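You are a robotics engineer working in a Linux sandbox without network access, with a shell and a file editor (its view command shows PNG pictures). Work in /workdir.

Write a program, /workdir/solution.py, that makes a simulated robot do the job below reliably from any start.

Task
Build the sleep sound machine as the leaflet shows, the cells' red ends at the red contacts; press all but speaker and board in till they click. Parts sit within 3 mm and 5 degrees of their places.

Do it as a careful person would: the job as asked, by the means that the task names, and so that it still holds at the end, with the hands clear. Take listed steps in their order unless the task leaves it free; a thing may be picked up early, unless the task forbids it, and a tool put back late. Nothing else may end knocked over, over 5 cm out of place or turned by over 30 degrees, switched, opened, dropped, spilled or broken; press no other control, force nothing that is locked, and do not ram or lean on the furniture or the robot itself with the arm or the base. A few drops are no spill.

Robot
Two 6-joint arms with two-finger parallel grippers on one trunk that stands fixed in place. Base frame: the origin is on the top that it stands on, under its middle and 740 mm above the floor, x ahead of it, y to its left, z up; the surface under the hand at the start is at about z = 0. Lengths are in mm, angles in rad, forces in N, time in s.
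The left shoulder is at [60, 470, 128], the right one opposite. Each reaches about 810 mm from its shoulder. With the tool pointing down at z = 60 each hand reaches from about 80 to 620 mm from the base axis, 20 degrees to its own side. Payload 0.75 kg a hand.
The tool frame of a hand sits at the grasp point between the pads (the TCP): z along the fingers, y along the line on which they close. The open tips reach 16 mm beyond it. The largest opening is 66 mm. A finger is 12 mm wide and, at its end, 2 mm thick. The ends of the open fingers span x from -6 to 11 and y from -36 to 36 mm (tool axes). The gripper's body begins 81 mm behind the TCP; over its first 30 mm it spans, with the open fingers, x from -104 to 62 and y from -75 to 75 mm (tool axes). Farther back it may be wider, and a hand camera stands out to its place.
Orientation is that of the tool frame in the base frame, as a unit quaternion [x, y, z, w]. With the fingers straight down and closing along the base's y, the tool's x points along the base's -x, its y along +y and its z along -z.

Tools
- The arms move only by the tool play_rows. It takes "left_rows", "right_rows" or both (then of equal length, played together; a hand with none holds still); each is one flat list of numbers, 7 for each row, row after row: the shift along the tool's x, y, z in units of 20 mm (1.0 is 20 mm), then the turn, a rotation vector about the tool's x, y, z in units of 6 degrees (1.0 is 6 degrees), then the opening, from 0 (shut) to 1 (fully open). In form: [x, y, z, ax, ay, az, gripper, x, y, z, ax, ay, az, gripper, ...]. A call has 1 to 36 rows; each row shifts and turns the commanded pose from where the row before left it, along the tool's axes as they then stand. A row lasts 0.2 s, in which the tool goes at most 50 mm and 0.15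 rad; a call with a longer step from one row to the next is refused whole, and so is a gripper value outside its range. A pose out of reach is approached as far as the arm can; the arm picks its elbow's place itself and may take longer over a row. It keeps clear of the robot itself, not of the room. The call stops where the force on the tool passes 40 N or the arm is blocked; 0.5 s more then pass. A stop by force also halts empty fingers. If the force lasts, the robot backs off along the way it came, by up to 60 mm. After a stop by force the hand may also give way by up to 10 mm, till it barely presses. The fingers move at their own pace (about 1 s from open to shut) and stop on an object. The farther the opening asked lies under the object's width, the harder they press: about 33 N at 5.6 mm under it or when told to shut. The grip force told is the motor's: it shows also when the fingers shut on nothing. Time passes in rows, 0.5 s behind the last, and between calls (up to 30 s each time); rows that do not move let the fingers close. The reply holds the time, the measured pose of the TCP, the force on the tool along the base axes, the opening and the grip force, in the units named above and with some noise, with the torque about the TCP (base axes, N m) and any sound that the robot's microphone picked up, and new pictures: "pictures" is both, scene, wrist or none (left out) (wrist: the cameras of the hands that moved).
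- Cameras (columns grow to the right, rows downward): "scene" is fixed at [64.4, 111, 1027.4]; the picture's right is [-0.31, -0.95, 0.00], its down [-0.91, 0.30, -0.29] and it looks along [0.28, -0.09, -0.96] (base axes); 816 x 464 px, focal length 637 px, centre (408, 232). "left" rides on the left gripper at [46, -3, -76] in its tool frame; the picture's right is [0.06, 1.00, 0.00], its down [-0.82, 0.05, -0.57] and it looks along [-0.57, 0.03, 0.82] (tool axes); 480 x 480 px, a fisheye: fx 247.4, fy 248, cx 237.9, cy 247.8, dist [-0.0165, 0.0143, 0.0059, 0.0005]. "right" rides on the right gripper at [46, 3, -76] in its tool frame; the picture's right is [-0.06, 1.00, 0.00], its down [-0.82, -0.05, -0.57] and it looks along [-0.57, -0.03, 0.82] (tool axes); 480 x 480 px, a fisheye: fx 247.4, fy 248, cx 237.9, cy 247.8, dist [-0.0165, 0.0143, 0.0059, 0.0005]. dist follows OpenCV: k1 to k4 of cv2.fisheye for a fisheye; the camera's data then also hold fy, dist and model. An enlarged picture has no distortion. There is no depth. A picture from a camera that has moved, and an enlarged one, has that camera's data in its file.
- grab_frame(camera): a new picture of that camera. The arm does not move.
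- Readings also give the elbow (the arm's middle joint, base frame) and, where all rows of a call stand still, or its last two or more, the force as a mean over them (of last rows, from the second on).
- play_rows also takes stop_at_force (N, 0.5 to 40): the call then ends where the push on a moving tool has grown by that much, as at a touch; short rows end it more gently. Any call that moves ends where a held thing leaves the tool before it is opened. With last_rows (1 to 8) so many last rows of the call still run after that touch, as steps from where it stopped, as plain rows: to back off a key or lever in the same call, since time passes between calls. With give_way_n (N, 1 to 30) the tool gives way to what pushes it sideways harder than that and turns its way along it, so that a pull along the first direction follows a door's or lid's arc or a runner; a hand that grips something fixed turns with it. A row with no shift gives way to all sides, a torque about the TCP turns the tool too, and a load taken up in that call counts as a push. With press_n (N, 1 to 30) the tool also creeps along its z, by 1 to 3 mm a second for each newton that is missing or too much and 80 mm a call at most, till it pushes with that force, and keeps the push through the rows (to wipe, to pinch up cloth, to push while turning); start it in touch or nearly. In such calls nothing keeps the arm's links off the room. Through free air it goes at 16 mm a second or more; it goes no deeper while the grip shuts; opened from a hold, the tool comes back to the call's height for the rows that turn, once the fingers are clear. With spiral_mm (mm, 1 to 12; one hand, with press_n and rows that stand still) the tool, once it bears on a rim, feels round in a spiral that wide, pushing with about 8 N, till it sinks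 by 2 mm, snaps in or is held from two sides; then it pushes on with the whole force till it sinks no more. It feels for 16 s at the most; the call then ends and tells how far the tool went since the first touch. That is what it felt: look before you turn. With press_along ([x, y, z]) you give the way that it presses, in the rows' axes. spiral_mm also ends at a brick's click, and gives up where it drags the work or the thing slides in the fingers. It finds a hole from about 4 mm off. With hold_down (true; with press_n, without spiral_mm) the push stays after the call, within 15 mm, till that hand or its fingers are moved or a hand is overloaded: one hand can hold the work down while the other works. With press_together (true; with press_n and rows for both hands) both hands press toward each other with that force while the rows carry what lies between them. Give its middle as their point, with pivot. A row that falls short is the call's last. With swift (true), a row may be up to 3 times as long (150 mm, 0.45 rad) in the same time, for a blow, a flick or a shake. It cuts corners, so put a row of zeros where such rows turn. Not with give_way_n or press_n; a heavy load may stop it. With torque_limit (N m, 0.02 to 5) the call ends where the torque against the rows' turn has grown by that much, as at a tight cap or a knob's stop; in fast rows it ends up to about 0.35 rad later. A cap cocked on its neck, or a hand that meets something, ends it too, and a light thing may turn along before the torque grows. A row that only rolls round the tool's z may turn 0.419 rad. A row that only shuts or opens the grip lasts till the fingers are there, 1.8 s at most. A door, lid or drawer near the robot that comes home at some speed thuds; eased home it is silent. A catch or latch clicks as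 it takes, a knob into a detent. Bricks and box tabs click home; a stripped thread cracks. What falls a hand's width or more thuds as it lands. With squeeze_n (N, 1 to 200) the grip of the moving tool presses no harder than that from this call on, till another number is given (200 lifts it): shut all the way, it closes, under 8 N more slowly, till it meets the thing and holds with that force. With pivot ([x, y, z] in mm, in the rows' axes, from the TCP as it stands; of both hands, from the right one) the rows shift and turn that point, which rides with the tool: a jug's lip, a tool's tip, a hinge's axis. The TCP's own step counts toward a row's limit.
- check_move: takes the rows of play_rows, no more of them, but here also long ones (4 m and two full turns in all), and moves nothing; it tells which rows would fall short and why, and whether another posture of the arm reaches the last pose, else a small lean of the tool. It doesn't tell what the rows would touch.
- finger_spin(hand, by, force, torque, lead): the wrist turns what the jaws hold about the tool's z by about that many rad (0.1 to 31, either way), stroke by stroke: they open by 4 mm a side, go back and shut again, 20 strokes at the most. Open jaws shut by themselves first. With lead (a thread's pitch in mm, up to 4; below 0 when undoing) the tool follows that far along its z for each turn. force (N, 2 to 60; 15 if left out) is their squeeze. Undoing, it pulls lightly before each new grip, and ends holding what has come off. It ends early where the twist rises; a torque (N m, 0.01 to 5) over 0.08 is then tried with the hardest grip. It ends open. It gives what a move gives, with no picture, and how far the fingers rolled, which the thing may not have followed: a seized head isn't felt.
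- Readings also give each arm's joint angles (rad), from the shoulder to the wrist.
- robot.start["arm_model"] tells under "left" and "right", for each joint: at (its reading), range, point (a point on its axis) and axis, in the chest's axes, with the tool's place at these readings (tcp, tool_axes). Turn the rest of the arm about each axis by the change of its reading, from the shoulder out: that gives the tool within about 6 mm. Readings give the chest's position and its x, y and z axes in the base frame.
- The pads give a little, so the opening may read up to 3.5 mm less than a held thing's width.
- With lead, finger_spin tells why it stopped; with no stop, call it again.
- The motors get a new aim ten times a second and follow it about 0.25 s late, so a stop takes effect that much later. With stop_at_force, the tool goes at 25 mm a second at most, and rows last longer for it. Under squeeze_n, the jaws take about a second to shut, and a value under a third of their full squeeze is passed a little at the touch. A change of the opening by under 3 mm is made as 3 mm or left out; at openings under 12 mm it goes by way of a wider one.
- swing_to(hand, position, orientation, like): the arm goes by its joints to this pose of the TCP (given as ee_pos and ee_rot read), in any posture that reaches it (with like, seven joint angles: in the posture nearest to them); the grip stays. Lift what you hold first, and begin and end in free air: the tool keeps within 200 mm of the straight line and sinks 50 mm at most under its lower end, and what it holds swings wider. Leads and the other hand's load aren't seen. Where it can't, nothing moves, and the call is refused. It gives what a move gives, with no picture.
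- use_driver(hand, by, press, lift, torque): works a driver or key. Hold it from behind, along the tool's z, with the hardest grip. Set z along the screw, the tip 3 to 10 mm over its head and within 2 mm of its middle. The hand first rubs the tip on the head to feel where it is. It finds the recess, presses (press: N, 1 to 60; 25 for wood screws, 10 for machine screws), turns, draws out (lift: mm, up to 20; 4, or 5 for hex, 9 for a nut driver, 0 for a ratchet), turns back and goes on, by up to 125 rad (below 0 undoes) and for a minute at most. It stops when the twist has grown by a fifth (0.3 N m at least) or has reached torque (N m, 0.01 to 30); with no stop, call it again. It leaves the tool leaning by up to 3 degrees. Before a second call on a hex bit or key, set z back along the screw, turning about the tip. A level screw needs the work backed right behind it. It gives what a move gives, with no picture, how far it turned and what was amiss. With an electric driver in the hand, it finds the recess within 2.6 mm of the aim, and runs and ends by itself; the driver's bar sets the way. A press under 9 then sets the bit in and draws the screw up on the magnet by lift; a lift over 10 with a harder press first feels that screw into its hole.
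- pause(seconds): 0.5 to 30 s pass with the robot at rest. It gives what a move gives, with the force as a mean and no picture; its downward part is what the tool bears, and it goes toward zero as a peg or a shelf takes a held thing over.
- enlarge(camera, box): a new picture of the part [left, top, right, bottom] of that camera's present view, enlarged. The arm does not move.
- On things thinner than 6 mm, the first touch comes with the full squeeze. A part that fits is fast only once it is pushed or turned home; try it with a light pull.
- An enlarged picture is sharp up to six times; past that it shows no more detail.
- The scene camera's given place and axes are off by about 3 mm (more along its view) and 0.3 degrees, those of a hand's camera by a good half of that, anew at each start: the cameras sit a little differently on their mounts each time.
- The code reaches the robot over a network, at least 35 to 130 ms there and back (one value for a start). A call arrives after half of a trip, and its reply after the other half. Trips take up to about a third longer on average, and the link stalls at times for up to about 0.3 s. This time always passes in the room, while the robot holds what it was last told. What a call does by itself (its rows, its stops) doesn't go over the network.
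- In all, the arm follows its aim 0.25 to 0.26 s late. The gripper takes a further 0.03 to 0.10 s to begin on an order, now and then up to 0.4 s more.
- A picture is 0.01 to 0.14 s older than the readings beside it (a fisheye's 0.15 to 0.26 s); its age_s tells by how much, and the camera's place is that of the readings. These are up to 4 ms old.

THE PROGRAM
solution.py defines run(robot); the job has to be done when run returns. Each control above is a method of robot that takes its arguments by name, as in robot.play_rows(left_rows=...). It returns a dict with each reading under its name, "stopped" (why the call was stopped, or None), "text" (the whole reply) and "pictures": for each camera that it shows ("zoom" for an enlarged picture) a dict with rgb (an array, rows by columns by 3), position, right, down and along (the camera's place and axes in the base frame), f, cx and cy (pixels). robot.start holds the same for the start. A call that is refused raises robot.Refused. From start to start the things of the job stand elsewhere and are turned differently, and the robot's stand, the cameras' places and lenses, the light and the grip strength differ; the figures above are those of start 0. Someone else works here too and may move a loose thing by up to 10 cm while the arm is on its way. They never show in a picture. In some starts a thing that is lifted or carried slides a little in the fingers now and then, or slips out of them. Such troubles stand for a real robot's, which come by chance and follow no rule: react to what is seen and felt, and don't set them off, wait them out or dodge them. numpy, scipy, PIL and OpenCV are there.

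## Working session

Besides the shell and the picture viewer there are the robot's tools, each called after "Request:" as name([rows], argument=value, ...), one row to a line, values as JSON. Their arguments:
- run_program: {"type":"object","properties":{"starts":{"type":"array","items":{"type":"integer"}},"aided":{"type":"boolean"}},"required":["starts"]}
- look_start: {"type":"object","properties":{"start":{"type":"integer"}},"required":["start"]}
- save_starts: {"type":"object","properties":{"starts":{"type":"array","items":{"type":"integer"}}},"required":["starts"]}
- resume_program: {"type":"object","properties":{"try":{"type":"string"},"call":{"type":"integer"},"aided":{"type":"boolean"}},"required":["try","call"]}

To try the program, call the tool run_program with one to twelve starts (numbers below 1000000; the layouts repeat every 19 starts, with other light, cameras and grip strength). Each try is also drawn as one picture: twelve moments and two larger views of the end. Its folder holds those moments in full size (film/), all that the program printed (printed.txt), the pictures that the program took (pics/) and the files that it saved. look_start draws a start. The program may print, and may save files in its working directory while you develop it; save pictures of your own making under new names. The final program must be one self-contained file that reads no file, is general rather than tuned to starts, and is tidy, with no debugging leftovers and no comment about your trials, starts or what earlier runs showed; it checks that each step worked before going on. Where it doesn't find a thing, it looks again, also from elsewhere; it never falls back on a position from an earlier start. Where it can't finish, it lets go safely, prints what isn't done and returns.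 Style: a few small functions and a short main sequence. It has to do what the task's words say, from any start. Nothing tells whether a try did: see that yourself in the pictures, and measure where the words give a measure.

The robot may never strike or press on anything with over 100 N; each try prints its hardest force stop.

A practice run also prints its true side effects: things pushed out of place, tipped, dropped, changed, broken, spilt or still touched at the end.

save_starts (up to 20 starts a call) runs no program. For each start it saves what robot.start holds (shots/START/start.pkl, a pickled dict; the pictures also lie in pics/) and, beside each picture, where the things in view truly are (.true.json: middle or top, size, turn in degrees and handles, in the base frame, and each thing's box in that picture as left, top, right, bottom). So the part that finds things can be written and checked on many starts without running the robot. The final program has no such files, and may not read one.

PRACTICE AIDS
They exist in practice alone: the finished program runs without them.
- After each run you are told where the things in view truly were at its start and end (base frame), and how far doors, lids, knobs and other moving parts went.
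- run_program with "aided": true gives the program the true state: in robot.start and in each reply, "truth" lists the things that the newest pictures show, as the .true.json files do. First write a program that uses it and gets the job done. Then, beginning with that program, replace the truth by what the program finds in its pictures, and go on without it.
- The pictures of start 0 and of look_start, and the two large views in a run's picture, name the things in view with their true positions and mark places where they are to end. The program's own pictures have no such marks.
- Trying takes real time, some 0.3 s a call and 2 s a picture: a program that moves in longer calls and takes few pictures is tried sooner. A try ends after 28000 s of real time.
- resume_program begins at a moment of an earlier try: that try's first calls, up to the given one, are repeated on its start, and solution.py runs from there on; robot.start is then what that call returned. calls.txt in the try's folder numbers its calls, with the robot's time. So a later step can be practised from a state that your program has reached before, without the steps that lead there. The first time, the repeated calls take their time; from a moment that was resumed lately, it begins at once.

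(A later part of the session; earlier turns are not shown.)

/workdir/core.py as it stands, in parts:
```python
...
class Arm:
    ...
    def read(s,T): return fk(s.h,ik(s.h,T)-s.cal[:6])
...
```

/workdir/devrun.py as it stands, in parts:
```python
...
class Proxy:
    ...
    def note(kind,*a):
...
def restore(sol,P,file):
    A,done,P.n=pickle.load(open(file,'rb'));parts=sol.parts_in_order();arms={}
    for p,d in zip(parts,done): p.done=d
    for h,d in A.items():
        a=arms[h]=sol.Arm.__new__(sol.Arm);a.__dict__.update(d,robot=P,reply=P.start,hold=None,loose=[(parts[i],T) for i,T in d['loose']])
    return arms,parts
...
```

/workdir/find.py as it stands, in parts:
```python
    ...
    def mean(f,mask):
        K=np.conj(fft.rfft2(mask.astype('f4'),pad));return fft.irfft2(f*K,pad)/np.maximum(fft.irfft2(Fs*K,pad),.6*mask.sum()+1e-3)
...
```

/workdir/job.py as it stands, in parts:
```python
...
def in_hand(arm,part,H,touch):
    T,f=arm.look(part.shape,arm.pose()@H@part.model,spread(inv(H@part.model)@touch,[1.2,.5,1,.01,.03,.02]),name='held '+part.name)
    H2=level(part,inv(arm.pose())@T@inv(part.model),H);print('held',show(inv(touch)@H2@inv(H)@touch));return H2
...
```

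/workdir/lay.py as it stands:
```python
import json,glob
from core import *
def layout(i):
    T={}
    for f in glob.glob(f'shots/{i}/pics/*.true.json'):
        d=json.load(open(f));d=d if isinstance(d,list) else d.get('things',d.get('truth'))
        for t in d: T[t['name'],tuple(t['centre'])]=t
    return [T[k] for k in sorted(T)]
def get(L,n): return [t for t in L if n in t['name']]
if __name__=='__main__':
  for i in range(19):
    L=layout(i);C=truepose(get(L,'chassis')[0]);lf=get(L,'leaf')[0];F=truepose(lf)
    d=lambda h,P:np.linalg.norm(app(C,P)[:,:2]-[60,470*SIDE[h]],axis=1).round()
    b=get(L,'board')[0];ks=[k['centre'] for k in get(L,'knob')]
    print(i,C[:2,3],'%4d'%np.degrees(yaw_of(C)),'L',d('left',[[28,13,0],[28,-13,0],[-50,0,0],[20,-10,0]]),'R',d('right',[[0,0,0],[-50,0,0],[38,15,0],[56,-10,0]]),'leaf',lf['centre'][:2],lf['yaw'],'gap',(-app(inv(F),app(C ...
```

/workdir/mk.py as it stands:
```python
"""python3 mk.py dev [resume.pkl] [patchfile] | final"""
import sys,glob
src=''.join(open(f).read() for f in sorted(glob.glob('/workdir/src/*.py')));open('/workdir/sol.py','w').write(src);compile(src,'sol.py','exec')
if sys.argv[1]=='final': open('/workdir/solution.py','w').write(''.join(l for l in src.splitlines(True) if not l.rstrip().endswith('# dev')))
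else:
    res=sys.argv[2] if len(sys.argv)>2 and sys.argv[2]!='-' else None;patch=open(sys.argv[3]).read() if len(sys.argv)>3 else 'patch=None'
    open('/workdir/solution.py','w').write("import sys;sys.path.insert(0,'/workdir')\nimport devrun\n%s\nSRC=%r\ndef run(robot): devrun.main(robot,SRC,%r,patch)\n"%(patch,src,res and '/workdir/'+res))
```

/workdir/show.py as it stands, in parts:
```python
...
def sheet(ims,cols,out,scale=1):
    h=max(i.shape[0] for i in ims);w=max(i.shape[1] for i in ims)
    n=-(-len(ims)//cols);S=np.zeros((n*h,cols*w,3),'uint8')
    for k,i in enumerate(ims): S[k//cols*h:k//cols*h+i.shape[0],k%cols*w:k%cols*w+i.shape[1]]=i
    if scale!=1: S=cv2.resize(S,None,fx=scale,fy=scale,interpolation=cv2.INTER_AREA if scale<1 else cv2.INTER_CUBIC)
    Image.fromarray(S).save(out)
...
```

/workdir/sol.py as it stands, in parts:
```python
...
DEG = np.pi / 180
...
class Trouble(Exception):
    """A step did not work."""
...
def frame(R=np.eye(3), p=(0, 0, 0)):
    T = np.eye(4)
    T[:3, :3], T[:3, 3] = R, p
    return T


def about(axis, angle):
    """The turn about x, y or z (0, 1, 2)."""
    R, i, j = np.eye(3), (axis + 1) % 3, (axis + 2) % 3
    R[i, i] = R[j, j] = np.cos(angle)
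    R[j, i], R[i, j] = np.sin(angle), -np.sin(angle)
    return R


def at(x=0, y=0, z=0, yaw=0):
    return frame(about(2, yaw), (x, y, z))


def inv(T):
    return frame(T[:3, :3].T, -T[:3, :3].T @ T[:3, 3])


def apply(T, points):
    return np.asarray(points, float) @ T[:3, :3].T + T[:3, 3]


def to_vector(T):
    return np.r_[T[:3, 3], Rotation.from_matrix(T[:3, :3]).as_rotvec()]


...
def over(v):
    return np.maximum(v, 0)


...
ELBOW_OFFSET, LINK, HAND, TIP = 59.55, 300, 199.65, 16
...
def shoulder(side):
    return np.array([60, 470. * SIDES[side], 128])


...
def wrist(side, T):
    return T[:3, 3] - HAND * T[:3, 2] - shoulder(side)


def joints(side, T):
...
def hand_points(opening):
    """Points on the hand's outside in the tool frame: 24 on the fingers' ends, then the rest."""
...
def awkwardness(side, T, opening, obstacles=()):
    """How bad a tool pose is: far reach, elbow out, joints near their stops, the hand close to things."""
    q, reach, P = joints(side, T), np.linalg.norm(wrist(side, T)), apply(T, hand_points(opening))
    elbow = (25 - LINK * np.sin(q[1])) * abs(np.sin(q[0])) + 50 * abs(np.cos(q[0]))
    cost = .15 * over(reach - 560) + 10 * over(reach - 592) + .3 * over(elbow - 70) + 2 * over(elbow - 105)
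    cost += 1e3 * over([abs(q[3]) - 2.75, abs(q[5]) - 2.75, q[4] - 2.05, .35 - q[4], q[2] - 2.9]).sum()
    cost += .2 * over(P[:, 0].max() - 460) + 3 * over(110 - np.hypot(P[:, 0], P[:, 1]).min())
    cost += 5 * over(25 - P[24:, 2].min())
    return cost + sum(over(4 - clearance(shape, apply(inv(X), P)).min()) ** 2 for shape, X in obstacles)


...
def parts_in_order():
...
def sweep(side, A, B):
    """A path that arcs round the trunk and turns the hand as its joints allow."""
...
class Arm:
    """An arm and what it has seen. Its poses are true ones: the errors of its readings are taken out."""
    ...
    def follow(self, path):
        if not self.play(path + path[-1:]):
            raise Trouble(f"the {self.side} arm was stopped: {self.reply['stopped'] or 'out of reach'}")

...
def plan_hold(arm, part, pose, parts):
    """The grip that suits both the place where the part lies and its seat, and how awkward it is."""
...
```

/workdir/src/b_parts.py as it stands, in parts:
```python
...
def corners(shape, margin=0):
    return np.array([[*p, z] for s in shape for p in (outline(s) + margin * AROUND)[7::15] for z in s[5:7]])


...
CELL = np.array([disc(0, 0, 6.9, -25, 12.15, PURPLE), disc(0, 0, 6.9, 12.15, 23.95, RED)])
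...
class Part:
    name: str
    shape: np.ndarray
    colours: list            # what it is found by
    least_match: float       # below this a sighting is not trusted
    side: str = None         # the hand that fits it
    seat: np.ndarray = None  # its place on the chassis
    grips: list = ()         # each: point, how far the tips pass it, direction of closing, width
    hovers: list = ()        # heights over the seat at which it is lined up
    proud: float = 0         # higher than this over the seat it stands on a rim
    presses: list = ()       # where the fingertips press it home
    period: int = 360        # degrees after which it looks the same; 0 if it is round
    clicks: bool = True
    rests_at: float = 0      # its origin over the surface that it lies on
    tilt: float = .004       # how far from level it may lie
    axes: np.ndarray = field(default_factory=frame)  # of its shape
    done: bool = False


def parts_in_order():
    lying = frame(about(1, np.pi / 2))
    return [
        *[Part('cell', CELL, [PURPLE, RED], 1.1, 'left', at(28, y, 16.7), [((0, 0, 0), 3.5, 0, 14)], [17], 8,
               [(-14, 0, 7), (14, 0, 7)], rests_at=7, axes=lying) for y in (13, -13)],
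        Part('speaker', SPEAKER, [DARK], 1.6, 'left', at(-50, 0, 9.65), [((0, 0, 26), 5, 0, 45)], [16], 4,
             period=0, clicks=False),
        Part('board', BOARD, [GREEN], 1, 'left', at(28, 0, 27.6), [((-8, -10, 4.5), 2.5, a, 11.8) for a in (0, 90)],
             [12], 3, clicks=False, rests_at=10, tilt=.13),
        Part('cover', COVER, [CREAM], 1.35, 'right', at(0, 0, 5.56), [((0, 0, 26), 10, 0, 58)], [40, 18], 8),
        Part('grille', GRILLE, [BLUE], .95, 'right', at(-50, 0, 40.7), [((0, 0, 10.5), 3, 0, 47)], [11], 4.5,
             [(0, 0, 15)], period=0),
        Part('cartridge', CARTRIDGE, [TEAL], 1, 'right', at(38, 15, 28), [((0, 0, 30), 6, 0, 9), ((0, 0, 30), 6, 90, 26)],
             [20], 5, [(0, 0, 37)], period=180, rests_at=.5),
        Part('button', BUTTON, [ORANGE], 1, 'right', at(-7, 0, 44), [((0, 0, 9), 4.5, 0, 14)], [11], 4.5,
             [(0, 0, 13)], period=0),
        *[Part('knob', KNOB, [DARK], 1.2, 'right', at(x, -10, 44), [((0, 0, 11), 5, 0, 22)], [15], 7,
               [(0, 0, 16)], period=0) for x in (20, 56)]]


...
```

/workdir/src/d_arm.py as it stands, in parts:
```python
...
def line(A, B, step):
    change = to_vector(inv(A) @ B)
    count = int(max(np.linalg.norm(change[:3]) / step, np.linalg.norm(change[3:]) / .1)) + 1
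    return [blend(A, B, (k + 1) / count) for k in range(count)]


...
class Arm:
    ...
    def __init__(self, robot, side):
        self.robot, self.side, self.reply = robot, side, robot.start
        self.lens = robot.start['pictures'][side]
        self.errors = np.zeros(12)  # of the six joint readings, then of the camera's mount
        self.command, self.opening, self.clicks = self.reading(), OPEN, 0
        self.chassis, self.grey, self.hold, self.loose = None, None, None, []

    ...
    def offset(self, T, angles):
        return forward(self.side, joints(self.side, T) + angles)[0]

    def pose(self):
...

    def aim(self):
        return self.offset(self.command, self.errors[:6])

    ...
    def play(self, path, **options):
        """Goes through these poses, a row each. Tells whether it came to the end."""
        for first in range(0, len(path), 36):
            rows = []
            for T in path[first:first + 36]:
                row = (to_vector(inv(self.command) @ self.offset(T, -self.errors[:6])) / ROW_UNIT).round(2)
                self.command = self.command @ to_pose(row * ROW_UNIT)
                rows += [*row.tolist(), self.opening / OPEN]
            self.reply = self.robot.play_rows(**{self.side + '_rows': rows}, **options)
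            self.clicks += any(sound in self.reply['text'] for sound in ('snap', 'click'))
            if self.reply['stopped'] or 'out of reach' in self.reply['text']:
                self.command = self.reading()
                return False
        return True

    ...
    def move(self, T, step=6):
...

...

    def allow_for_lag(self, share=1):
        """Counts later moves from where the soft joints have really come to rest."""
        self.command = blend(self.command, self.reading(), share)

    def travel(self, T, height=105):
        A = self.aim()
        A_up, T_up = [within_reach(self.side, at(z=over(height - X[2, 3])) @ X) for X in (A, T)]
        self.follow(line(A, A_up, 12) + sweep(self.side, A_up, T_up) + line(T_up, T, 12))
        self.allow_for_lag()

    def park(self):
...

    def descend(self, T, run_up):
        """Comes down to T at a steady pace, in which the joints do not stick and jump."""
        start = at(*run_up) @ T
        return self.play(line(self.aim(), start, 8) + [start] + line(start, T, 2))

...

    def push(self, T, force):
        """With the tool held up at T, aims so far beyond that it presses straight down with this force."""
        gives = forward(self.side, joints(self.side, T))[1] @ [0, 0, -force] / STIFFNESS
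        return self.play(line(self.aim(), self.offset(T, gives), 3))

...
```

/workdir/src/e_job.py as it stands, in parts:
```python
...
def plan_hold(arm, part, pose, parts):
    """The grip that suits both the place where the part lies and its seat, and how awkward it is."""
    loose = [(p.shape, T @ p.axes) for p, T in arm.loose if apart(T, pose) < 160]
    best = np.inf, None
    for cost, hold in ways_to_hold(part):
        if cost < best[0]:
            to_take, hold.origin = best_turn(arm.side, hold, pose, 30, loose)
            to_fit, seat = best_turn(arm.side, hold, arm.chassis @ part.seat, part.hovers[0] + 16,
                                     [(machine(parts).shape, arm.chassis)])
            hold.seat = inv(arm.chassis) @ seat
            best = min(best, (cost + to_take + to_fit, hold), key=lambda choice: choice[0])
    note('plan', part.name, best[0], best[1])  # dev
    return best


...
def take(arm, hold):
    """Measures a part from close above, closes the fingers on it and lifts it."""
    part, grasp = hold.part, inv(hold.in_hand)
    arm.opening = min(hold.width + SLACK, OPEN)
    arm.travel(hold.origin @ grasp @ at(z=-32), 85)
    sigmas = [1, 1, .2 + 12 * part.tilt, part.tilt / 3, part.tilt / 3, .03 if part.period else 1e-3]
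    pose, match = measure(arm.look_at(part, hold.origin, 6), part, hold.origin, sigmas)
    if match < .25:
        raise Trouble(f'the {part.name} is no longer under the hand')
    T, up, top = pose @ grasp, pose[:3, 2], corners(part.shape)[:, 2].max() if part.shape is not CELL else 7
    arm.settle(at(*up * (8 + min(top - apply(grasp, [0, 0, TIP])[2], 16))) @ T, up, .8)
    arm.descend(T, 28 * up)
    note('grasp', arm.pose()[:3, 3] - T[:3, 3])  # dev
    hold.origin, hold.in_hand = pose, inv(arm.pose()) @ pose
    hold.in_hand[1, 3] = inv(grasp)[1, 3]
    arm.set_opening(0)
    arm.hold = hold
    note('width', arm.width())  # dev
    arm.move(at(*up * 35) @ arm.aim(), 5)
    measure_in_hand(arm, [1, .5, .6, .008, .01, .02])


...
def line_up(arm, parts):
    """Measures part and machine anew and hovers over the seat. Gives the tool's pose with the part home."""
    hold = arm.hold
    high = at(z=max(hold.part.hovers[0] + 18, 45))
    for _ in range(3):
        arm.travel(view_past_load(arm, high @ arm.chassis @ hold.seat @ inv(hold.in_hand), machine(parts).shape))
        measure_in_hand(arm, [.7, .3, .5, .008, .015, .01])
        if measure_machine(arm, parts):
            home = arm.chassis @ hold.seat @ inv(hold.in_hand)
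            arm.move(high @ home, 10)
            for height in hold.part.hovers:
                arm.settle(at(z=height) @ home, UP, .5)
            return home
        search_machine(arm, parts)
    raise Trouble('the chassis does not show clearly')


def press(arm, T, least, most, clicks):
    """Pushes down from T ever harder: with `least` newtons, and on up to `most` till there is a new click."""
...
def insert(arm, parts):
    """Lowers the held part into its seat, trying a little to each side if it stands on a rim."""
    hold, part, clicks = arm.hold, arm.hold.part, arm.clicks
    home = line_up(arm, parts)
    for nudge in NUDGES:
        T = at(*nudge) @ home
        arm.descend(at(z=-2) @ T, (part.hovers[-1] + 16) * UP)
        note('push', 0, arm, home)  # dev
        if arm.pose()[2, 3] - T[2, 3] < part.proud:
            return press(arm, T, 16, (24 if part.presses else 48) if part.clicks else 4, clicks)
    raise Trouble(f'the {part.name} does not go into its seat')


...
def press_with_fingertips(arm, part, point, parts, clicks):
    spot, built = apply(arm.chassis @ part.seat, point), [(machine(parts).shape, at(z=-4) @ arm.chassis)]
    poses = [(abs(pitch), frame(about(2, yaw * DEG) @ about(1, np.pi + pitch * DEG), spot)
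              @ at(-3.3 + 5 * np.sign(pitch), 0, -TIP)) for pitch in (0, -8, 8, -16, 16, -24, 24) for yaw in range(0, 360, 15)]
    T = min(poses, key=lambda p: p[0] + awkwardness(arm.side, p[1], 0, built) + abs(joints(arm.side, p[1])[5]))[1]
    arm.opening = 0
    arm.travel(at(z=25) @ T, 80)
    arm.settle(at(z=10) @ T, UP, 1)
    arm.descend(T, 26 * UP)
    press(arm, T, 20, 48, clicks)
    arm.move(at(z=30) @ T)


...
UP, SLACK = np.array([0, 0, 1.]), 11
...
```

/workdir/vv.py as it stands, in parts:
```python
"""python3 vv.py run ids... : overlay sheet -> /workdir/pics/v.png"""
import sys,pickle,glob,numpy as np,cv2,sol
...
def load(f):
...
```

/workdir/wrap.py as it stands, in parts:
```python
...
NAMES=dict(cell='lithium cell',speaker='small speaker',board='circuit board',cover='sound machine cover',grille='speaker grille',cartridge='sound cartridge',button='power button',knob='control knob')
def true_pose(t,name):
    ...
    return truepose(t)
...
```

```bash
cd /workdir; grep -h "\] .*stop\|reach\|END\|Error" runs/024*/log.txt | cut -c1-200 | head; python3 - <<'E'
import pickle,glob,numpy as np
np.set_printoptions(suppress=True,precision=2,linewidth=200)
o=sum([pickle.load(open(f,'rb')) for f in glob.glob('runs/024*/exp.pkl')],[])
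for w in(585,570,540,480,400,None):
    print(w,end=' ')
    for v in'ABCD':
        e=np.array([np.r_[x[2],np.linalg.norm(x[3])] for x in o if x[1]==v and w in(None,x[0])]);print(v,np.sqrt((e**2).mean(0)),end=' ')
    print()
for v in'ABCD':
    e=np.array([x[2] for x in o if x[1]==v]);print(v,e.mean(0),np.percentile(np.hypot(e[:,0],e[:,1]),[50,90,100]),np.abs(e[:,2]).max(),np.array([x[5] for x in o if x[1]==v]).mean(0)*1e3,np.array([x[5] for x in o if x[1]==v]).std(0)*1e3)
E
```

```text
END t 1298 calls 401
END t 1330 calls 401
END t 1296 calls 401
585 A [0.89 0.5  3.33 0.36] B [0.71 0.56 1.53 0.25] C [0.68 0.69 3.49 0.8 ] D [0.7  0.54 2.24 0.37] 
570 A [0.73 0.69 4.9  0.55] B [0.66 0.89 1.33 0.23] C [0.54 0.71 1.63 0.23] D [0.54 0.96 1.03 0.22] 
540 A [0.56 0.35 1.51 0.28] B [0.56 0.56 0.72 0.2 ] C [0.54 0.64 1.27 0.37] D [0.56 0.57 1.1  0.3 ] 
480 A [0.8  0.75 0.71 0.21] B [0.63 0.43 0.89 0.17] C [0.51 0.3  1.58 0.51] D [0.47 0.68 0.65 0.22] 
400 A [0.49 0.23 0.67 0.24] B [0.46 0.57 0.82 0.22] C [0.65 0.48 2.4  0.65] D [0.39 0.64 0.57 0.28] 
None A [0.71 0.54 2.77 0.35] B [0.61 0.62 1.11 0.21] C [0.59 0.59 2.22 0.55] D [0.54 0.7  1.27 0.29] 
A [0.12 0.05 0.91] [0.73 1.5  1.75] 8.09999999999988 [ 0.19 -4.08 13.23  3.45 -8.44 -0.73] [ 1.78 13.42  6.    3.06  4.21  2.02]
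B [0.09 0.12 0.03] [0.68 1.34 1.66] 3.099999999999909 [-0.2   4.72 10.26  3.7  -5.04 -1.63] [1.43 4.55 5.8  2.42 3.94 2.21]
C [-0.03 -0.    0.4 ] [0.68 1.14 2.45] 7.699999999999818 [-0.36  0.   12.33  4.22 -8.15 -1.69] [1.91 0.   5.05 3.26 6.34 2.11]
D [0.1  0.31 0.1 ] [0.72 1.35 2.08] 5.5 [ 1.77  4.45 10.28  6.09 -5.82  0.91] [1.25 4.48 4.86 3.37 3.63 2.47]
```

```bash
cd /workdir; python3 - <<'E'
p='/workdir/src/d_arm.py';s=open(p).read()
s=s.replace("""        self.command, self.opening""","""        self.lag = np.zeros(6)      # by which the joints stay behind on the way down
        self.command, self.opening""")
s=s.replace("return self.offset(self.command, self.errors[:6])","return self.offset(self.command, self.errors[:6] - self.lag)")
s=s.replace("self.offset(T, -self.errors[:6])","self.offset(T, self.lag - self.errors[:6])")
a=s.index("    def allow_for_lag");b=s.index("    def travel")
s=s[:a]+s[b:]
s=s.replace("height=105","height=115").replace("        self.allow_for_lag()\n","")
a=s.index("    def descend");b=s.index("    def push")
s=s[:a]+'''    def descend(self, T, up, farther=0):
        """Comes down to T and farther, at a steady pace and with a run-up that takes up the joints' friction."""
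        heights = np.linspace(18, -farther, round(10 + farther / 2))
        path = [self.offset(at(*up * height) @ T, [0, -.0025 * over(height), 0, 0, 0, 0]) for height in heights]
        return self.play(line(self.aim(), path[0], 10) + path)

    def settle(self, T, up, shares=(1, .5, .35)):
        """Comes down to T several times, and learns how far the joints lag."""
        for share in shares:
            if not self.descend(T, up):
                raise Trouble('the hand met something')
            note('settle', self.pose()[:3, 3] - T[:3, 3])  # dev
            self.lag += share * (joints(self.side, T) - joints(self.side, self.pose()))

'''+s[b:]
open(p,'w').write(s)

p='/workdir/src/e_job.py';s=open(p).read()
s=s.replace("part.hovers[0] + 16","part.hover + 30")
s=s.replace("""    T, up, top = pose @ grasp, pose[:3, 2], corners(part.shape)[:, 2].max() if part.shape is not CELL else 7
    arm.settle(at(*up * (8 + min(top - apply(grasp, [0, 0, TIP])[2], 16))) @ T, up, .8)
    arm.descend(T, 28 * up)
""","""    T, up = pose @ grasp, pose[:3, 2]
    hover = 8 + apply(part.axes, corners(part.shape))[:, 2].max() - apply(grasp, [0, 0, TIP])[2]
    arm.settle(at(*up * hover) @ T, up, (.8, .5))
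    arm.descend(at(*up * hover) @ T, up, hover)
""")
s=s.replace("""    high = at(z=max(hold.part.hovers[0] + 18, 45))
""","""    high = at(z=hold.part.hover + 32)
""")
s=s.replace("""            arm.move(high @ home, 10)
            for height in hold.part.hovers:
                arm.settle(at(z=height) @ home, UP, .5)
""","""            arm.settle(at(z=hold.part.hover) @ home, UP)
""")
s=s.replace("""        arm.descend(at(z=-2) @ T, (part.hovers[-1] + 16) * UP)
        note('push', 0, arm, home)  # dev
        if arm.pose()[2, 3] - T[2, 3] < part.proud:
            return press(arm, T, 16, (24 if part.presses else 48) if part.clicks else 4, clicks)
""","""        arm.descend(at(z=part.hover) @ T, UP, part.hover + 1)
        note('push', 0, arm, home)  # dev
        if arm.pose()[2, 3] - T[2, 3] > part.proud:
            arm.push(at(z=arm.pose()[2, 3] - T[2, 3]) @ T, 8)
            note('push', 8, arm, home)  # dev
        if arm.pose()[2, 3] - T[2, 3] < part.proud:
            return press(arm, T, 16, (24 if part.presses else 48) if part.clicks else 4, clicks)
        arm.move(at(z=part.hover + 10) @ T)
""")
s=s.replace("""    arm.settle(at(z=10) @ T, UP, 1)
    arm.descend(T, 26 * UP)
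""","""    arm.settle(at(z=12) @ T, UP, (.7,))
    arm.descend(at(z=12) @ T, UP, 12)
""").replace("arm.travel(at(z=25) @ T, 80)","arm.travel(at(z=45) @ T, 100)")
open(p,'w').write(s)
p='/workdir/src/b_parts.py';s=open(p).read()
s=s.replace("    hovers: list = ()        # heights over the seat at which it is lined up","    hover: float = 0         # the height over the seat at which it is lined up")
for a,b in(("[17], 8","17, 8"),("[16], 4","16, 4"),("[12], 3","12, 3"),("[40, 18], 8","36, 8"),("[11], 4.5","11, 4.5"),("[20], 5","20, 5"),("[15], 7","15, 7")): s=s.replace(a,b)
open(p,'w').write(s)
p='/workdir/devrun.py';s=open(p).read()
s=s.replace("a.__dict__.update(d,robot=P","a.lag=np.zeros(6);a.__dict__.update(d,robot=P")
open(p,'w').write(s)
E
python3 mk.py dev
cat > lg.sh <<'E'
#!/bin/bash
for d in /workdir/runs/$1*; do echo "## $d"; sed -n "/===== ${2:-0} /,\$p" $d/log.txt | grep -v "${3:-settle\|plan\|match\|  fit}" | cut -c1-190; done
E
chmod +x lg.sh
```

```text
(no output)
```

Request:
run_program(starts=[1], aided=true)

```text
start 1: the program ran to its end; ended at 156 s after 43 calls; force stops 0; side effects: none; picture: runs/025_start1/film.png
truly, at the start (base frame, mm): sound machine chassis middle [230.0, 22.0, 17.0], turned 168.0 degrees; small speaker middle [222.0, 233.0, 19.0], turned -90.0 degrees; circuit board middle [350.0, 190.0, 25.0], turned 140.0 degrees; lithium cell middle [200.0, 338.0, 11.0], turned -90.0 degrees; lithium cell middle [245.0, 338.0, 11.0], turned 90.0 degrees; sound machine cover middle [334.0, -208.0, 25.0], turned -86.0 degrees; speaker grille middle [228.0, -160.0, 12.0], turned -86.0 degrees; sound cartridge middle [272.0, -272.0, 23.0], turned -86.0 degrees; power button middle [262.0, -218.0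, 11.0], turned -86.0 degrees; control knob middle [212.0, -216.0, 12.0], turned -86.0 degrees; control knob middle [-6.0, -233.0, 8.0], turned -46.0 degrees; cover tray middle [276.0, -212.0, 6.0], turned -86.0 degrees; leaflet middle [526.0, 63.0, 133.0], turned -92.0 degrees; cell tray middle [270.0, 285.0, 7.0], turned -90.0 degrees
truly, at the end (base frame, mm): sound machine chassis middle [230.0, 22.0, 17.0], turned 168.0 degrees; small speaker middle [222.0, 233.0, 19.0], turned -90.0 degrees; circuit board middle [350.0, 190.0, 25.0], turned 140.0 degrees; lithium cell middle [200.0, 338.0, 11.0], turned -90.0 degrees; lithium cell middle [245.0, 338.0, 11.0], turned 90.0 degrees; sound machine cover middle [334.0, -208.0, 25.0], turned -86.0 degrees; speaker grille middle [228.0, -160.0, 12.0], turned -86.0 degrees; sound cartridge middle [272.0, -272.0, 23.0], turned -86.0 degrees; power button middle [262.0, -218.0, 11.0], turned -86.0 degrees; control knob middle [212.0, -216.0, 12.0], turned -86.0 degrees; control knob middle [-6.0, -233.0, 8.0], turned -46.0 degrees; cell tray middle [270.0, 285.0, 7.0], turned -90.0 degrees; cover tray middle [276.0, -212.0, 6.0], turned -86.0 degrees; leaflet middle [526.0, 63.0, 133.0], turned -92.0 degrees
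```

```bash
cd /workdir; grep "^cal" runs/025*/log.txt; ./lg.sh 025
```

```text
cal [ 0.41 -0.25 -0.63  0.47  0.53] [0.04 1.   0.88] [-0.16  0.01  0.01] [230.86  21.42] 168.1 rms [0.89 0.93 0.75 0.42 0.49 1.   0.44 0.88]
cal [-0.07 -0.01  0.76 -0.6   2.36] [-0.93  2.43  1.14] [ 0.21 -0.05 -0.03] [230.95  20.95] 167.8 rms [1.01 1.78 0.89 0.56 0.41 0.63 0.68 0.85]
## /workdir/runs/025_start1
===== 0 call 38 t 126
  survey (290, 270) [('cell', 202, 337), ('cell', 246, 337), ('speaker', 223, 232), ('board', 351, 188)]
   [43] left hand out of reach, approached as far as the arm can: row 4 (row 4: the arm would meet the robot's body; short by 8.0 mm and 0.0 rad)
Traceback (most recent call last):
  File "/workdir/devrun.py", line 57, in main
    else: sol.run(P)
          ~~~~~~~^^^
  File "sol.py", line 994, in run
    build(arms, parts)
    ~~~~~^^^^^^^^^^^^^
  File "sol.py", line 1005, in build
    mount(arms[part.side], part, parts)
    ~~~~~^^^^^^^^^^^^^^^^^^^^^^^^^^^^^^
  File "sol.py", line 972, in mount
    take(arm, approach(arm, part, parts))
    ~~~~^^^^^^^^^^^^^^^^^^^^^^^^^^^^^^^^^
  File "sol.py", line 841, in take
    arm.travel(hold.origin @ grasp @ at(z=-32), 85)
    ~~~~~~~~~~^^^^^^^^^^^^^^^^^^^^^^^^^^^^^^^^^^^^^
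  File "sol.py", line 617, in travel
    self.follow(line(A, A_up, 12) + sweep(self.side, A_up, T_up) + line(T_up, T, 12))
    ~~~~~~~~~~~^^^^^^^^^^^^^^^^^^^^^^^^^^^^^^^^^^^^^^^^^^^^^^^^^^^^^^^^^^^^^^^^^^^^^^
  File "sol.py", line 605, in follow
    raise Trouble(f"the {self.side} arm was stopped: {self.reply['stopped'] or 'out of reach'}")
sol.Trouble: the left arm was stopped: out of reach
END t 156 calls 43
```

```bash
cd /workdir; tail -22 runs/025*/log.txt | head -12 | cut -c1-160; grep plan runs/025*/log.txt; python3 - <<'E'
import sol,numpy as np,vv
np.set_printoptions(suppress=True,precision=2,linewidth=200)
p,d=vv.load('runs/025_start1/dev/0042.pkl');T=d['reading'];print(T,sol.joints('left',T),sol.wrist('left',T),np.linalg.norm(sol.wrist('left',T)))
E
python3 - <<'E'
import pickle
s=pickle.load(open('/workdir/shots/1/start.pkl','rb'))
for j in s['arm_model']['left'].items(): print(j)
E
```

```text
  File "/workdir/devrun.py", line 57, in main
    else: sol.run(P)
          ~~~~~~~^^^
  File "sol.py", line 994, in run
    build(arms, parts)
    ~~~~~^^^^^^^^^^^^^
  File "sol.py", line 1005, in build
    mount(arms[part.side], part, parts)
    ~~~~~^^^^^^^^^^^^^^^^^^^^^^^^^^^^^^
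  File "sol.py", line 972, in mount
    take(arm, approach(arm, part, parts))
    ~~~~^^^^^^^^^^^^^^^^^^^^^^^^^^^^^^^^^
  plan cell 11.9 axis [ 0.53 -0.   -0.85] w 14
  plan cell 11.9 axis [ 0.53 -0.   -0.85] w 14
[[ -0.06  -1.    -0.01 198.6 ]
 [ -0.84   0.05  -0.53 386.5 ]
 [  0.53  -0.02  -0.85  87.2 ]
 [  0.     0.     0.     1.  ]] [-0.16 -0.58  2.7   0.6   1.2   1.08] [140.1   22.86 128.16] 191.24717955430935
('at', [0.89151, 0.21886, 0.0, 1.17513, 0.00087, 1.76296, 0.8868])
('range', [[-3.05433, 3.05433], [-1.81514, 1.22173], [0.0, 0.0], [0.03491, 3.10669], [-3.05433, 3.05433], [-1.8326, 2.19911], [-3.05433, 3.05433]])
('point', [[60.0, 470.0, -48.0], [60.0, 470.0, 0.0], [60.0, 470.0, 0.0], [137.5, 374.1, 279.9], [261.2, 220.9, 315.1], [323.0, 144.3, 332.7], [321.9, 145.5, 227.9]])
('axis', [[0.0, 0.0, -1.0], [0.778, 0.6283, 0.0], [0.0, 0.0, 0.0], [0.778, 0.6283, 0.0], [-0.6185, 0.7659, -0.1758], [0.7781, 0.6281, -0.0009], [0.0104, -0.0115, 0.9999]])
('slides', [False, False, False, False, False, False, False])
('tcp', [321.0, 146.6, 133.0])
('tool_axes', [[-0.9999, 0.004, 0.0097], [0.0041, 0.9999, 0.0114], [-0.0096, 0.0115, -0.9999]])
```

View /workdir/runs/025_start1/film.png

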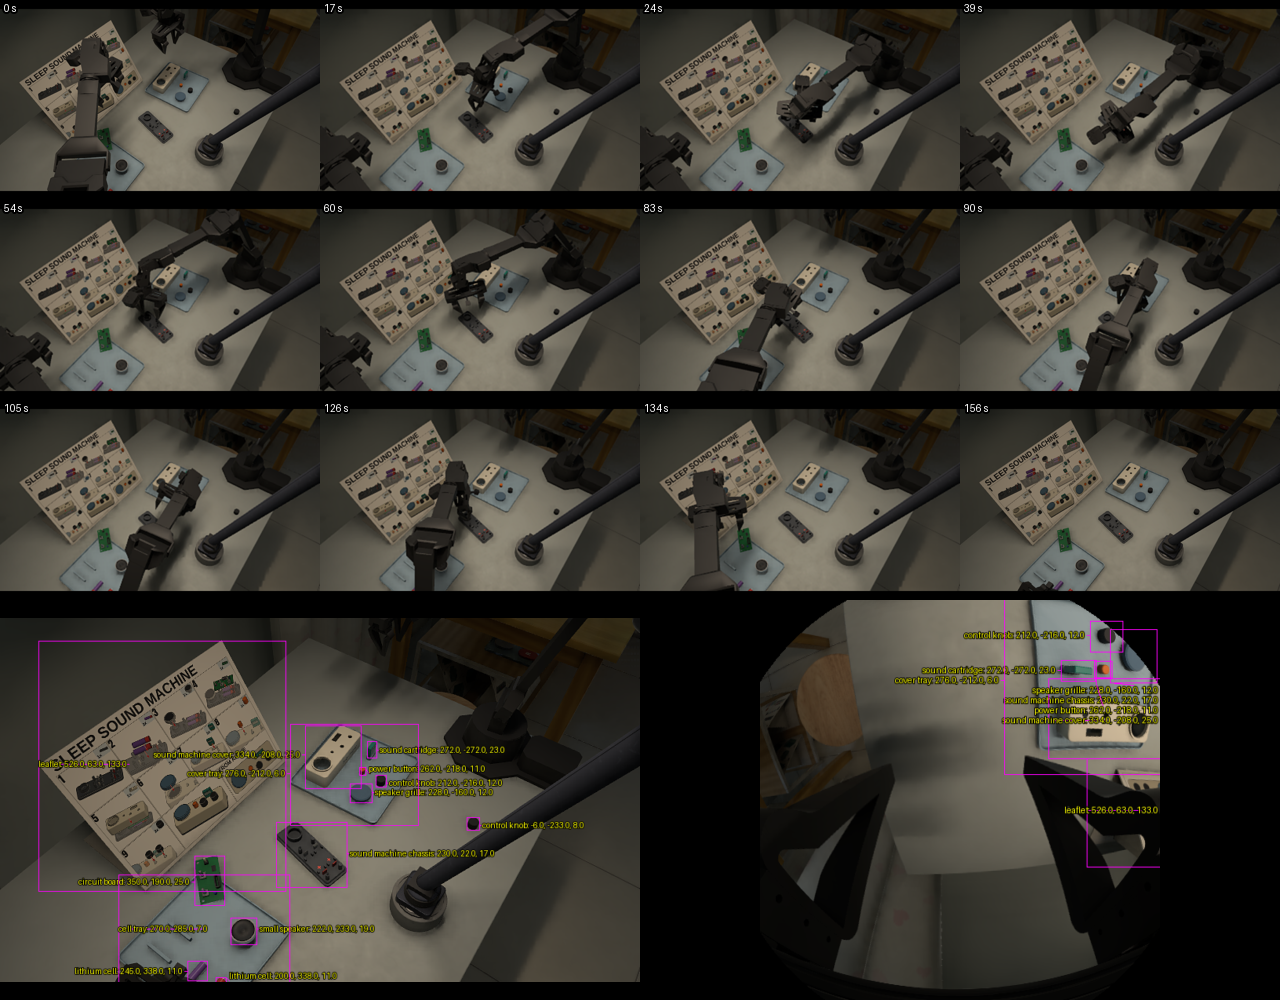

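```bash
cd /workdir; cat > exp4.py <<'E'
def patch(sol):
    import numpy as np,pickle
    from sol import at,frame,about,inv,apply,UP,DEG,TIP,forward,joints,Arm,line,to_vector
    def run(P):
        a=Arm(P,'left');out=[];r=np.random.default_rng(1);R0=P._r
        a.follow(sol.sweep('left',a.aim(),frame(about(1,np.pi),(290,270,120))))
        while len(out)<700:
            near=len(out)<450
            h=r.uniform(-2,-.1);d=r.uniform(110,260);p=np.r_[sol.shoulder('left')[:2]+d*np.array([np.cos(h),np.sin(h)]),r.uniform(22,120)]
            if not near: h=r.uniform(-1,1.6);p=np.array([np.cos(h),np.sin(h),0])*r.uniform(90,220)+[0,0,r.uniform(22,120)]
            T=frame(about(2,r.uniform(0,6.3))@about(1,np.pi+r.uniform(0,35)*DEG)@about(2,r.uniform(0,6.3)),p);q=joints('left',T)
            if abs(q[3])>2.7 or abs(q[5])>2.7 or q[4]>2.1 or q[4]<.35 or q[2]>3 or np.linalg.norm(sol.wrist('left',T))>590: continue
            path=sol.sweep('left',a.aim(),at(z=150-p[2])@T);path=path[1::2]+[path[-1],T];rows=[];C=a.command
            for X in path: rows+=[*(to_vector(inv(C)@X)/sol.ROW_UNIT).tolist(),.5];C=X
            try: t=R0.check_move(left_rows=rows)['text']
            except R0.Refused as e: t='REFUSED '+str(e)
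            out.append((T,len(path),t,near))
        pickle.dump(out,open('exp.pkl','wb'))
    sol.run=run
E
python3 mk.py dev - exp4.py
```

```text
(no output)
```

Request:
run_program(starts=[1], aided=true)

```text
start 1: the program ran to its end; ended at 151 s after 701 calls; force stops 0; side effects: none; picture: runs/026_start1/film.png
truly, at the start (base frame, mm): sound machine chassis middle [230.0, 22.0, 17.0], turned 168.0 degrees; small speaker middle [222.0, 233.0, 19.0], turned -90.0 degrees; circuit board middle [350.0, 190.0, 25.0], turned 140.0 degrees; lithium cell middle [200.0, 338.0, 11.0], turned -90.0 degrees; lithium cell middle [245.0, 338.0, 11.0], turned 90.0 degrees; sound machine cover middle [334.0, -208.0, 25.0], turned -86.0 degrees; speaker grille middle [228.0, -160.0, 12.0], turned -86.0 degrees; sound cartridge middle [272.0, -272.0, 23.0], turned -86.0 degrees; power button middle [262.0, -218.0, 11.0], turned -86.0 degrees; control knob middle [212.0, -216.0, 12.0], turned -86.0 degrees; control knob middle [-6.0, -233.0, 8.0], turned -46.0 degrees; cover tray middle [276.0, -212.0, 6.0], turned -86.0 degrees; leaflet middle [526.0, 63.0, 133.0], turned -92.0 degrees; cell tray middle [270.0, 285.0, 7.0], turned -90.0 degrees
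truly, at the end (base frame, mm): sound machine chassis middle [230.0, 22.0, 17.0], turned 168.0 degrees; small speaker middle [222.0, 233.0, 19.0], turned -90.0 degrees; circuit board middle [350.0, 190.0, 25.0], turned 140.0 degrees; lithium cell middle [200.0, 338.0, 11.0], turned -90.0 degrees; lithium cell middle [245.0, 338.0, 11.0], turned 90.0 degrees; sound machine cover middle [334.0, -208.0, 25.0], turned -86.0 degrees; speaker grille middle [228.0, -160.0, 12.0], turned -86.0 degrees; sound cartridge middle [272.0, -272.0, 23.0], turned -86.0 degrees; power button middle [262.0, -218.0, 11.0], turned -86.0 degrees; control knob middle [212.0, -216.0, 12.0], turned -86.0 degrees; control knob middle [-6.0, -233.0, 8.0], turned -46.0 degrees; cell tray middle [270.0, 285.0, 7.0], turned -90.0 degrees; cover tray middle [276.0, -212.0, 6.0], turned -86.0 degrees; leaflet middle [526.0, 63.0, 133.0], turned -92.0 degrees
```

```bash
cd /workdir; tail -5 runs/026*/log.txt; python3 - <<'E'
import pickle,glob,numpy as np,re,collections
o=pickle.load(open(glob.glob('runs/026*/exp.pkl')[0],'rb'))
for k,v in collections.Counter(re.sub(r'[-\d.]+|, ','',x[2]) for x in o).most_common(12): print(v,k[:300])
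print([x[1:3] for x in o if 'body' in x[2]][:3])
E
```

```text
END t 3 calls 1
587 every row is in reach
59 left hand would fall short: row  (row : the arm would meet the robot's body; short by  mm and  rad; no clear posture reaches the last pose from here; it does with the tool turned by [] rad about the base axes)
53 left hand would fall short: row  (row : the arm would meet the robot's body; short by  mm and  rad; no clear posture reaches the last pose from here)
1 left hand would fall short: row  (row : the arm would meet the robot's body; short by  mm and  rad; another posture of the arm reaches the last pose)
[(16, "left hand would fall short: row 16 (row 16: the arm would meet the robot's body; short by 4.0 mm and 0.0 rad; no clear posture reaches the last pose from here; it does with the tool turned by [0.244, -0.087, -0.017] rad about the base axes)"), (13, "left hand would fall short: row 13 (row 13: the arm would meet the robot's body; short by 37.0 mm and 0.0 rad; no clear posture reaches the last pose from here)"), (10, "left hand would fall short: row 10 (row 10: the arm would meet the robot's body; short by 37.0 mm and 0.0 rad; no clear posture reaches the last pose from here; it does with the tool turned by [-0.192, 0.489, -0.017] rad about the base axes)")]
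```

```bash
cd /workdir; python3 - <<'E'
import pickle,glob,numpy as np,sol,cv2
from show import *
o=pickle.load(open(glob.glob('runs/026*/exp.pkl')[0],'rb'));ims=[]
def sc(pts,title):
    im=np.full((400,400,3),255,'uint8');P=np.array(pts);lo,hi=P[:,:2].min(0),P[:,:2].max(0)
    for x,y,b in P: cv2.circle(im,(int(10+380*(x-lo[0])/(hi[0]-lo[0])),int(390-370*(y-lo[1])/(hi[1]-lo[1]))),2,(255,0,0) if b else (0,160,0),-1)
    cv2.putText(im,'%s x %.0f..%.0f y %.0f..%.0f'%(title,lo[0],hi[0],lo[1],hi[1]),(5,12),0,.4,(0,0,0));return im
for near in(True,False):
    c=sol.shoulder('left')[:2] if near else np.zeros(2);A=[];B=[]
    for T,n,t,k in o:
        if k!=near: continue
        P=sol.apply(T,sol.hand_points(33));r=np.linalg.norm(P[:,:2]-c,axis=1);b='body' in t
        A.append((r[:32].min(),r[32:].min(),b));w=T[:3,3]-200*T[:3,2];B.append((min(r[:32].min(),r[32:].min()),np.linalg.norm(w[:2]-c),b))
    ims+=[sc(A,'finger r, body r'),sc(B,'min r, wrist r')];A=np.array(A)
    print(near,np.sort(A[A[:,2]>0,:2].min(1))[::-1][:10].round())
sheet(ims,4,'pics/v.png')
E
```

```text
True [108. 107. 101. 101. 101.  99.  97.  94.  93.  92.]
False [21. 20. 18. 17. 13. 13. 12. 11. 10. 10.]
```

View /workdir/pics/v.png

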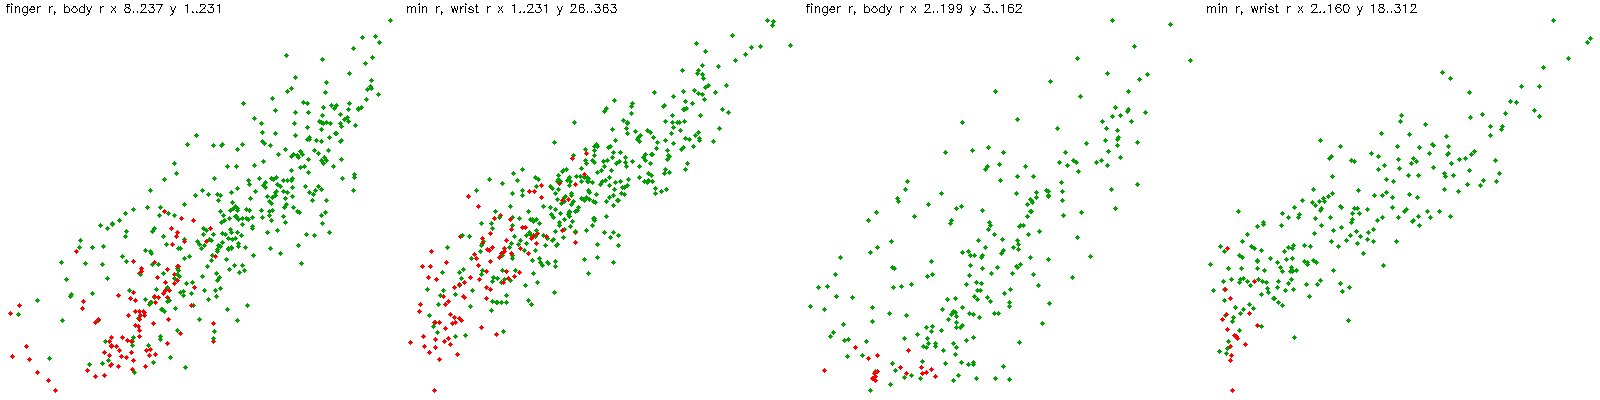

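```bash
cd /workdir; python3 - <<'E'
p='/workdir/src/a_geometry.py';s=open(p).read()
s=s.replace("""    cost += .2 * over(P[:, 0].max() - 460) + 3 * over(110 - np.hypot(P[:, 0], P[:, 1]).min())
    cost += 5 * over(25 - P[24:, 2].min())
""","""    cost += 3 * over(80 - np.hypot(*P.T[:2]).min()) + 1.5 * over(118 - np.hypot(*(P - shoulder(side)).T[:2]).min())
    cost += .2 * over(P[:, 0].max() - 460) + 5 * over(25 - P[24:, 2].min())
""")
open(p,'w').write(s)
E
python3 mk.py dev; cat > tp.py <<'E'
"""plans for all layouts from the truth"""
import sol,numpy as np,sys
from sol import *
from lay import layout,get
from wrap import true_pose,NAMES
np.set_printoptions(suppress=True,precision=2,linewidth=200)
class A: pass
for i in range(19):
    L=layout(i);parts=parts_in_order();ch=true_pose(get(L,'chassis')[0],'chassis');poses=[];out=[]
    for k,p in enumerate(parts):
        ts=[t for t in L if t['name']==NAMES[p.name]];poses.append(true_pose(ts[min(len(ts)-1,int(k in(1,9)))],p.name))
    for k,p in enumerate(parts):
        a=A();a.side=p.side;a.chassis=ch;a.loose=[(q,T) for q,T in list(zip(parts,poses))[k+1:]]
        c,h=plan_hold(a,p,poses[k],parts);p.done=True;T=h.origin@inv(h.in_hand);q=joints(p.side,T);el=(25-300*np.sin(q[1]))*abs(np.sin(q[0]))+50*abs(np.cos(q[0]))
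        out.append('%3.0f/%2.0f'%(c,np.degrees(np.arccos(-h.in_hand[2,2])))+('e%d'%el if el>100 else ''))
    print(i,*out)
E
time python3 tp.py
```

```text
0  12/ 0   4/ 8   0/ 0   6/16  11/16   1/ 0  11/32   4/ 8   9/24  18/32
1  26/33   6/16   0/ 0   0/ 0   0/ 0   0/ 0   0/ 0   0/ 0   3/ 8   0/ 0
2  71/ 0e102   6/16   0/ 0  11/32   0/ 0   0/ 0   8/24   3/ 8   8/24   6/16
3  33/11   7/16   0/ 0   0/ 0   0/ 0   2/ 0   3/ 8   0/ 0   3/ 8   0/ 0
4  25/11   8/16   0/ 0   0/ 0   0/ 0   3/ 8   2/ 0   1/ 0   3/ 8   0/ 0
5   9/24   7/16   0/ 0   0/ 0 604/16   8/24  10/24   8/24   8/24   7/16
6  10/24   8/16   1/ 0   0/ 0   0/ 0   0/ 0   6/16   0/ 0   1/ 0   6/16
7  10/24   6/ 8   0/ 0   0/ 0   0/ 0   6/16   0/ 0   1/ 0   6/16   0/ 0
8   3/ 0   0/ 0   2/ 0  30/ 0   0/ 0   0/ 0   0/ 0   0/ 0   7/16   0/ 0
9  16/ 8   7/ 0   4/ 8  26/ 8   0/ 0   0/ 0   0/ 0   0/ 0   6/16   0/ 0
10   0/ 0   0/ 0   5/ 8   0/ 0  11/16   6/16   3/ 8   6/16   6/16   6/16
11   4/ 8   1/ 0   0/ 0   1/ 0   2/ 0   0/ 0   3/ 8   0/ 0   5/ 8   3/ 8
12  13/ 8   9/24   0/ 0   8/16   2/ 0   0/ 0   9/16   1/ 0   8/24  13/32
13   9/24   6/16   0/ 0   0/ 0   7/16   2/ 0  12/32   6/16   8/24  14/24
14  13/ 0   1/ 0   0/ 0   7/ 0   3/ 8   8/16   0/ 0   3/ 8   5/ 8   0/ 0
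15  11/24   9/24   2/ 0   0/ 0   3/ 0   0/ 0   6/16   3/ 8   5/ 8   4/ 8
16   7/ 8   6/16   0/ 0   7/16   1/ 0   0/ 0   3/ 0   0/ 0   8/24   2/ 0
17  12/32   7/16   3/ 8   0/ 0   0/ 0   3/ 8   1/ 0   0/ 0   3/ 8   0/ 0
18  29/ 8   6/16   0/ 0   1/ 0   0/ 0   3/ 8   2/ 0   0/ 0  11/32   0/ 0
real	0m9.072s
user	0m9.034s
sys	0m0.099s
```

Request:
run_program(starts=[1], aided=true)

```text
start 1: the program ran to its end; ended at 363 s after 144 calls; force stops 0; side effects: none; picture: runs/027_start1/film.png
truly, at the start (base frame, mm): sound machine chassis middle [230.0, 22.0, 17.0], turned 168.0 degrees; small speaker middle [222.0, 233.0, 19.0], turned -90.0 degrees; circuit board middle [350.0, 190.0, 25.0], turned 140.0 degrees; lithium cell middle [200.0, 338.0, 11.0], turned -90.0 degrees; lithium cell middle [245.0, 338.0, 11.0], turned 90.0 degrees; sound machine cover middle [334.0, -208.0, 25.0], turned -86.0 degrees; speaker grille middle [228.0, -160.0, 12.0], turned -86.0 degrees; sound cartridge middle [272.0, -272.0, 23.0], turned -86.0 degrees; power button middle [262.0, -218.0, 11.0], turned -86.0 degrees; control knob middle [212.0, -216.0, 12.0], turned -86.0 degrees; control knob middle [-6.0, -233.0, 8.0], turned -46.0 degrees; cover tray middle [276.0, -212.0, 6.0], turned -86.0 degrees; leaflet middle [526.0, 63.0, 133.0], turned -92.0 degrees; cell tray middle [270.0, 285.0, 7.0], turned -90.0 degrees
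truly, at the end (base frame, mm): sound machine chassis middle [230.0, 23.0, 17.0], turned 167.0 degrees; small speaker middle [284.0, 273.0, 19.0], turned -87.0 degrees; circuit board middle [350.0, 190.0, 25.0], turned 140.0 degrees; lithium cell middle [200.0, 17.0, 17.0], turned 167.0 degrees; lithium cell middle [206.0, 42.0, 17.0], turned 167.0 degrees; sound machine cover middle [334.0, -208.0, 25.0], turned -86.0 degrees; speaker grille middle [228.0, -160.0, 12.0], turned -86.0 degrees; sound cartridge middle [272.0, -272.0, 23.0], turned -86.0 degrees; power button middle [262.0, -218.0, 11.0], turned -86.0 degrees; control knob middle [212.0, -216.0, 12.0], turned -86.0 degrees; control knob middle [-6.0, -233.0, 8.0], turned -46.0 degrees; cell tray middle [270.0, 285.0, 7.0], turned -90.0 degrees; cover tray middle [276.0, -212.0, 6.0], turned -86.0 degrees; leaflet middle [526.0, 63.0, 133.0], turned -92.0 degrees
```

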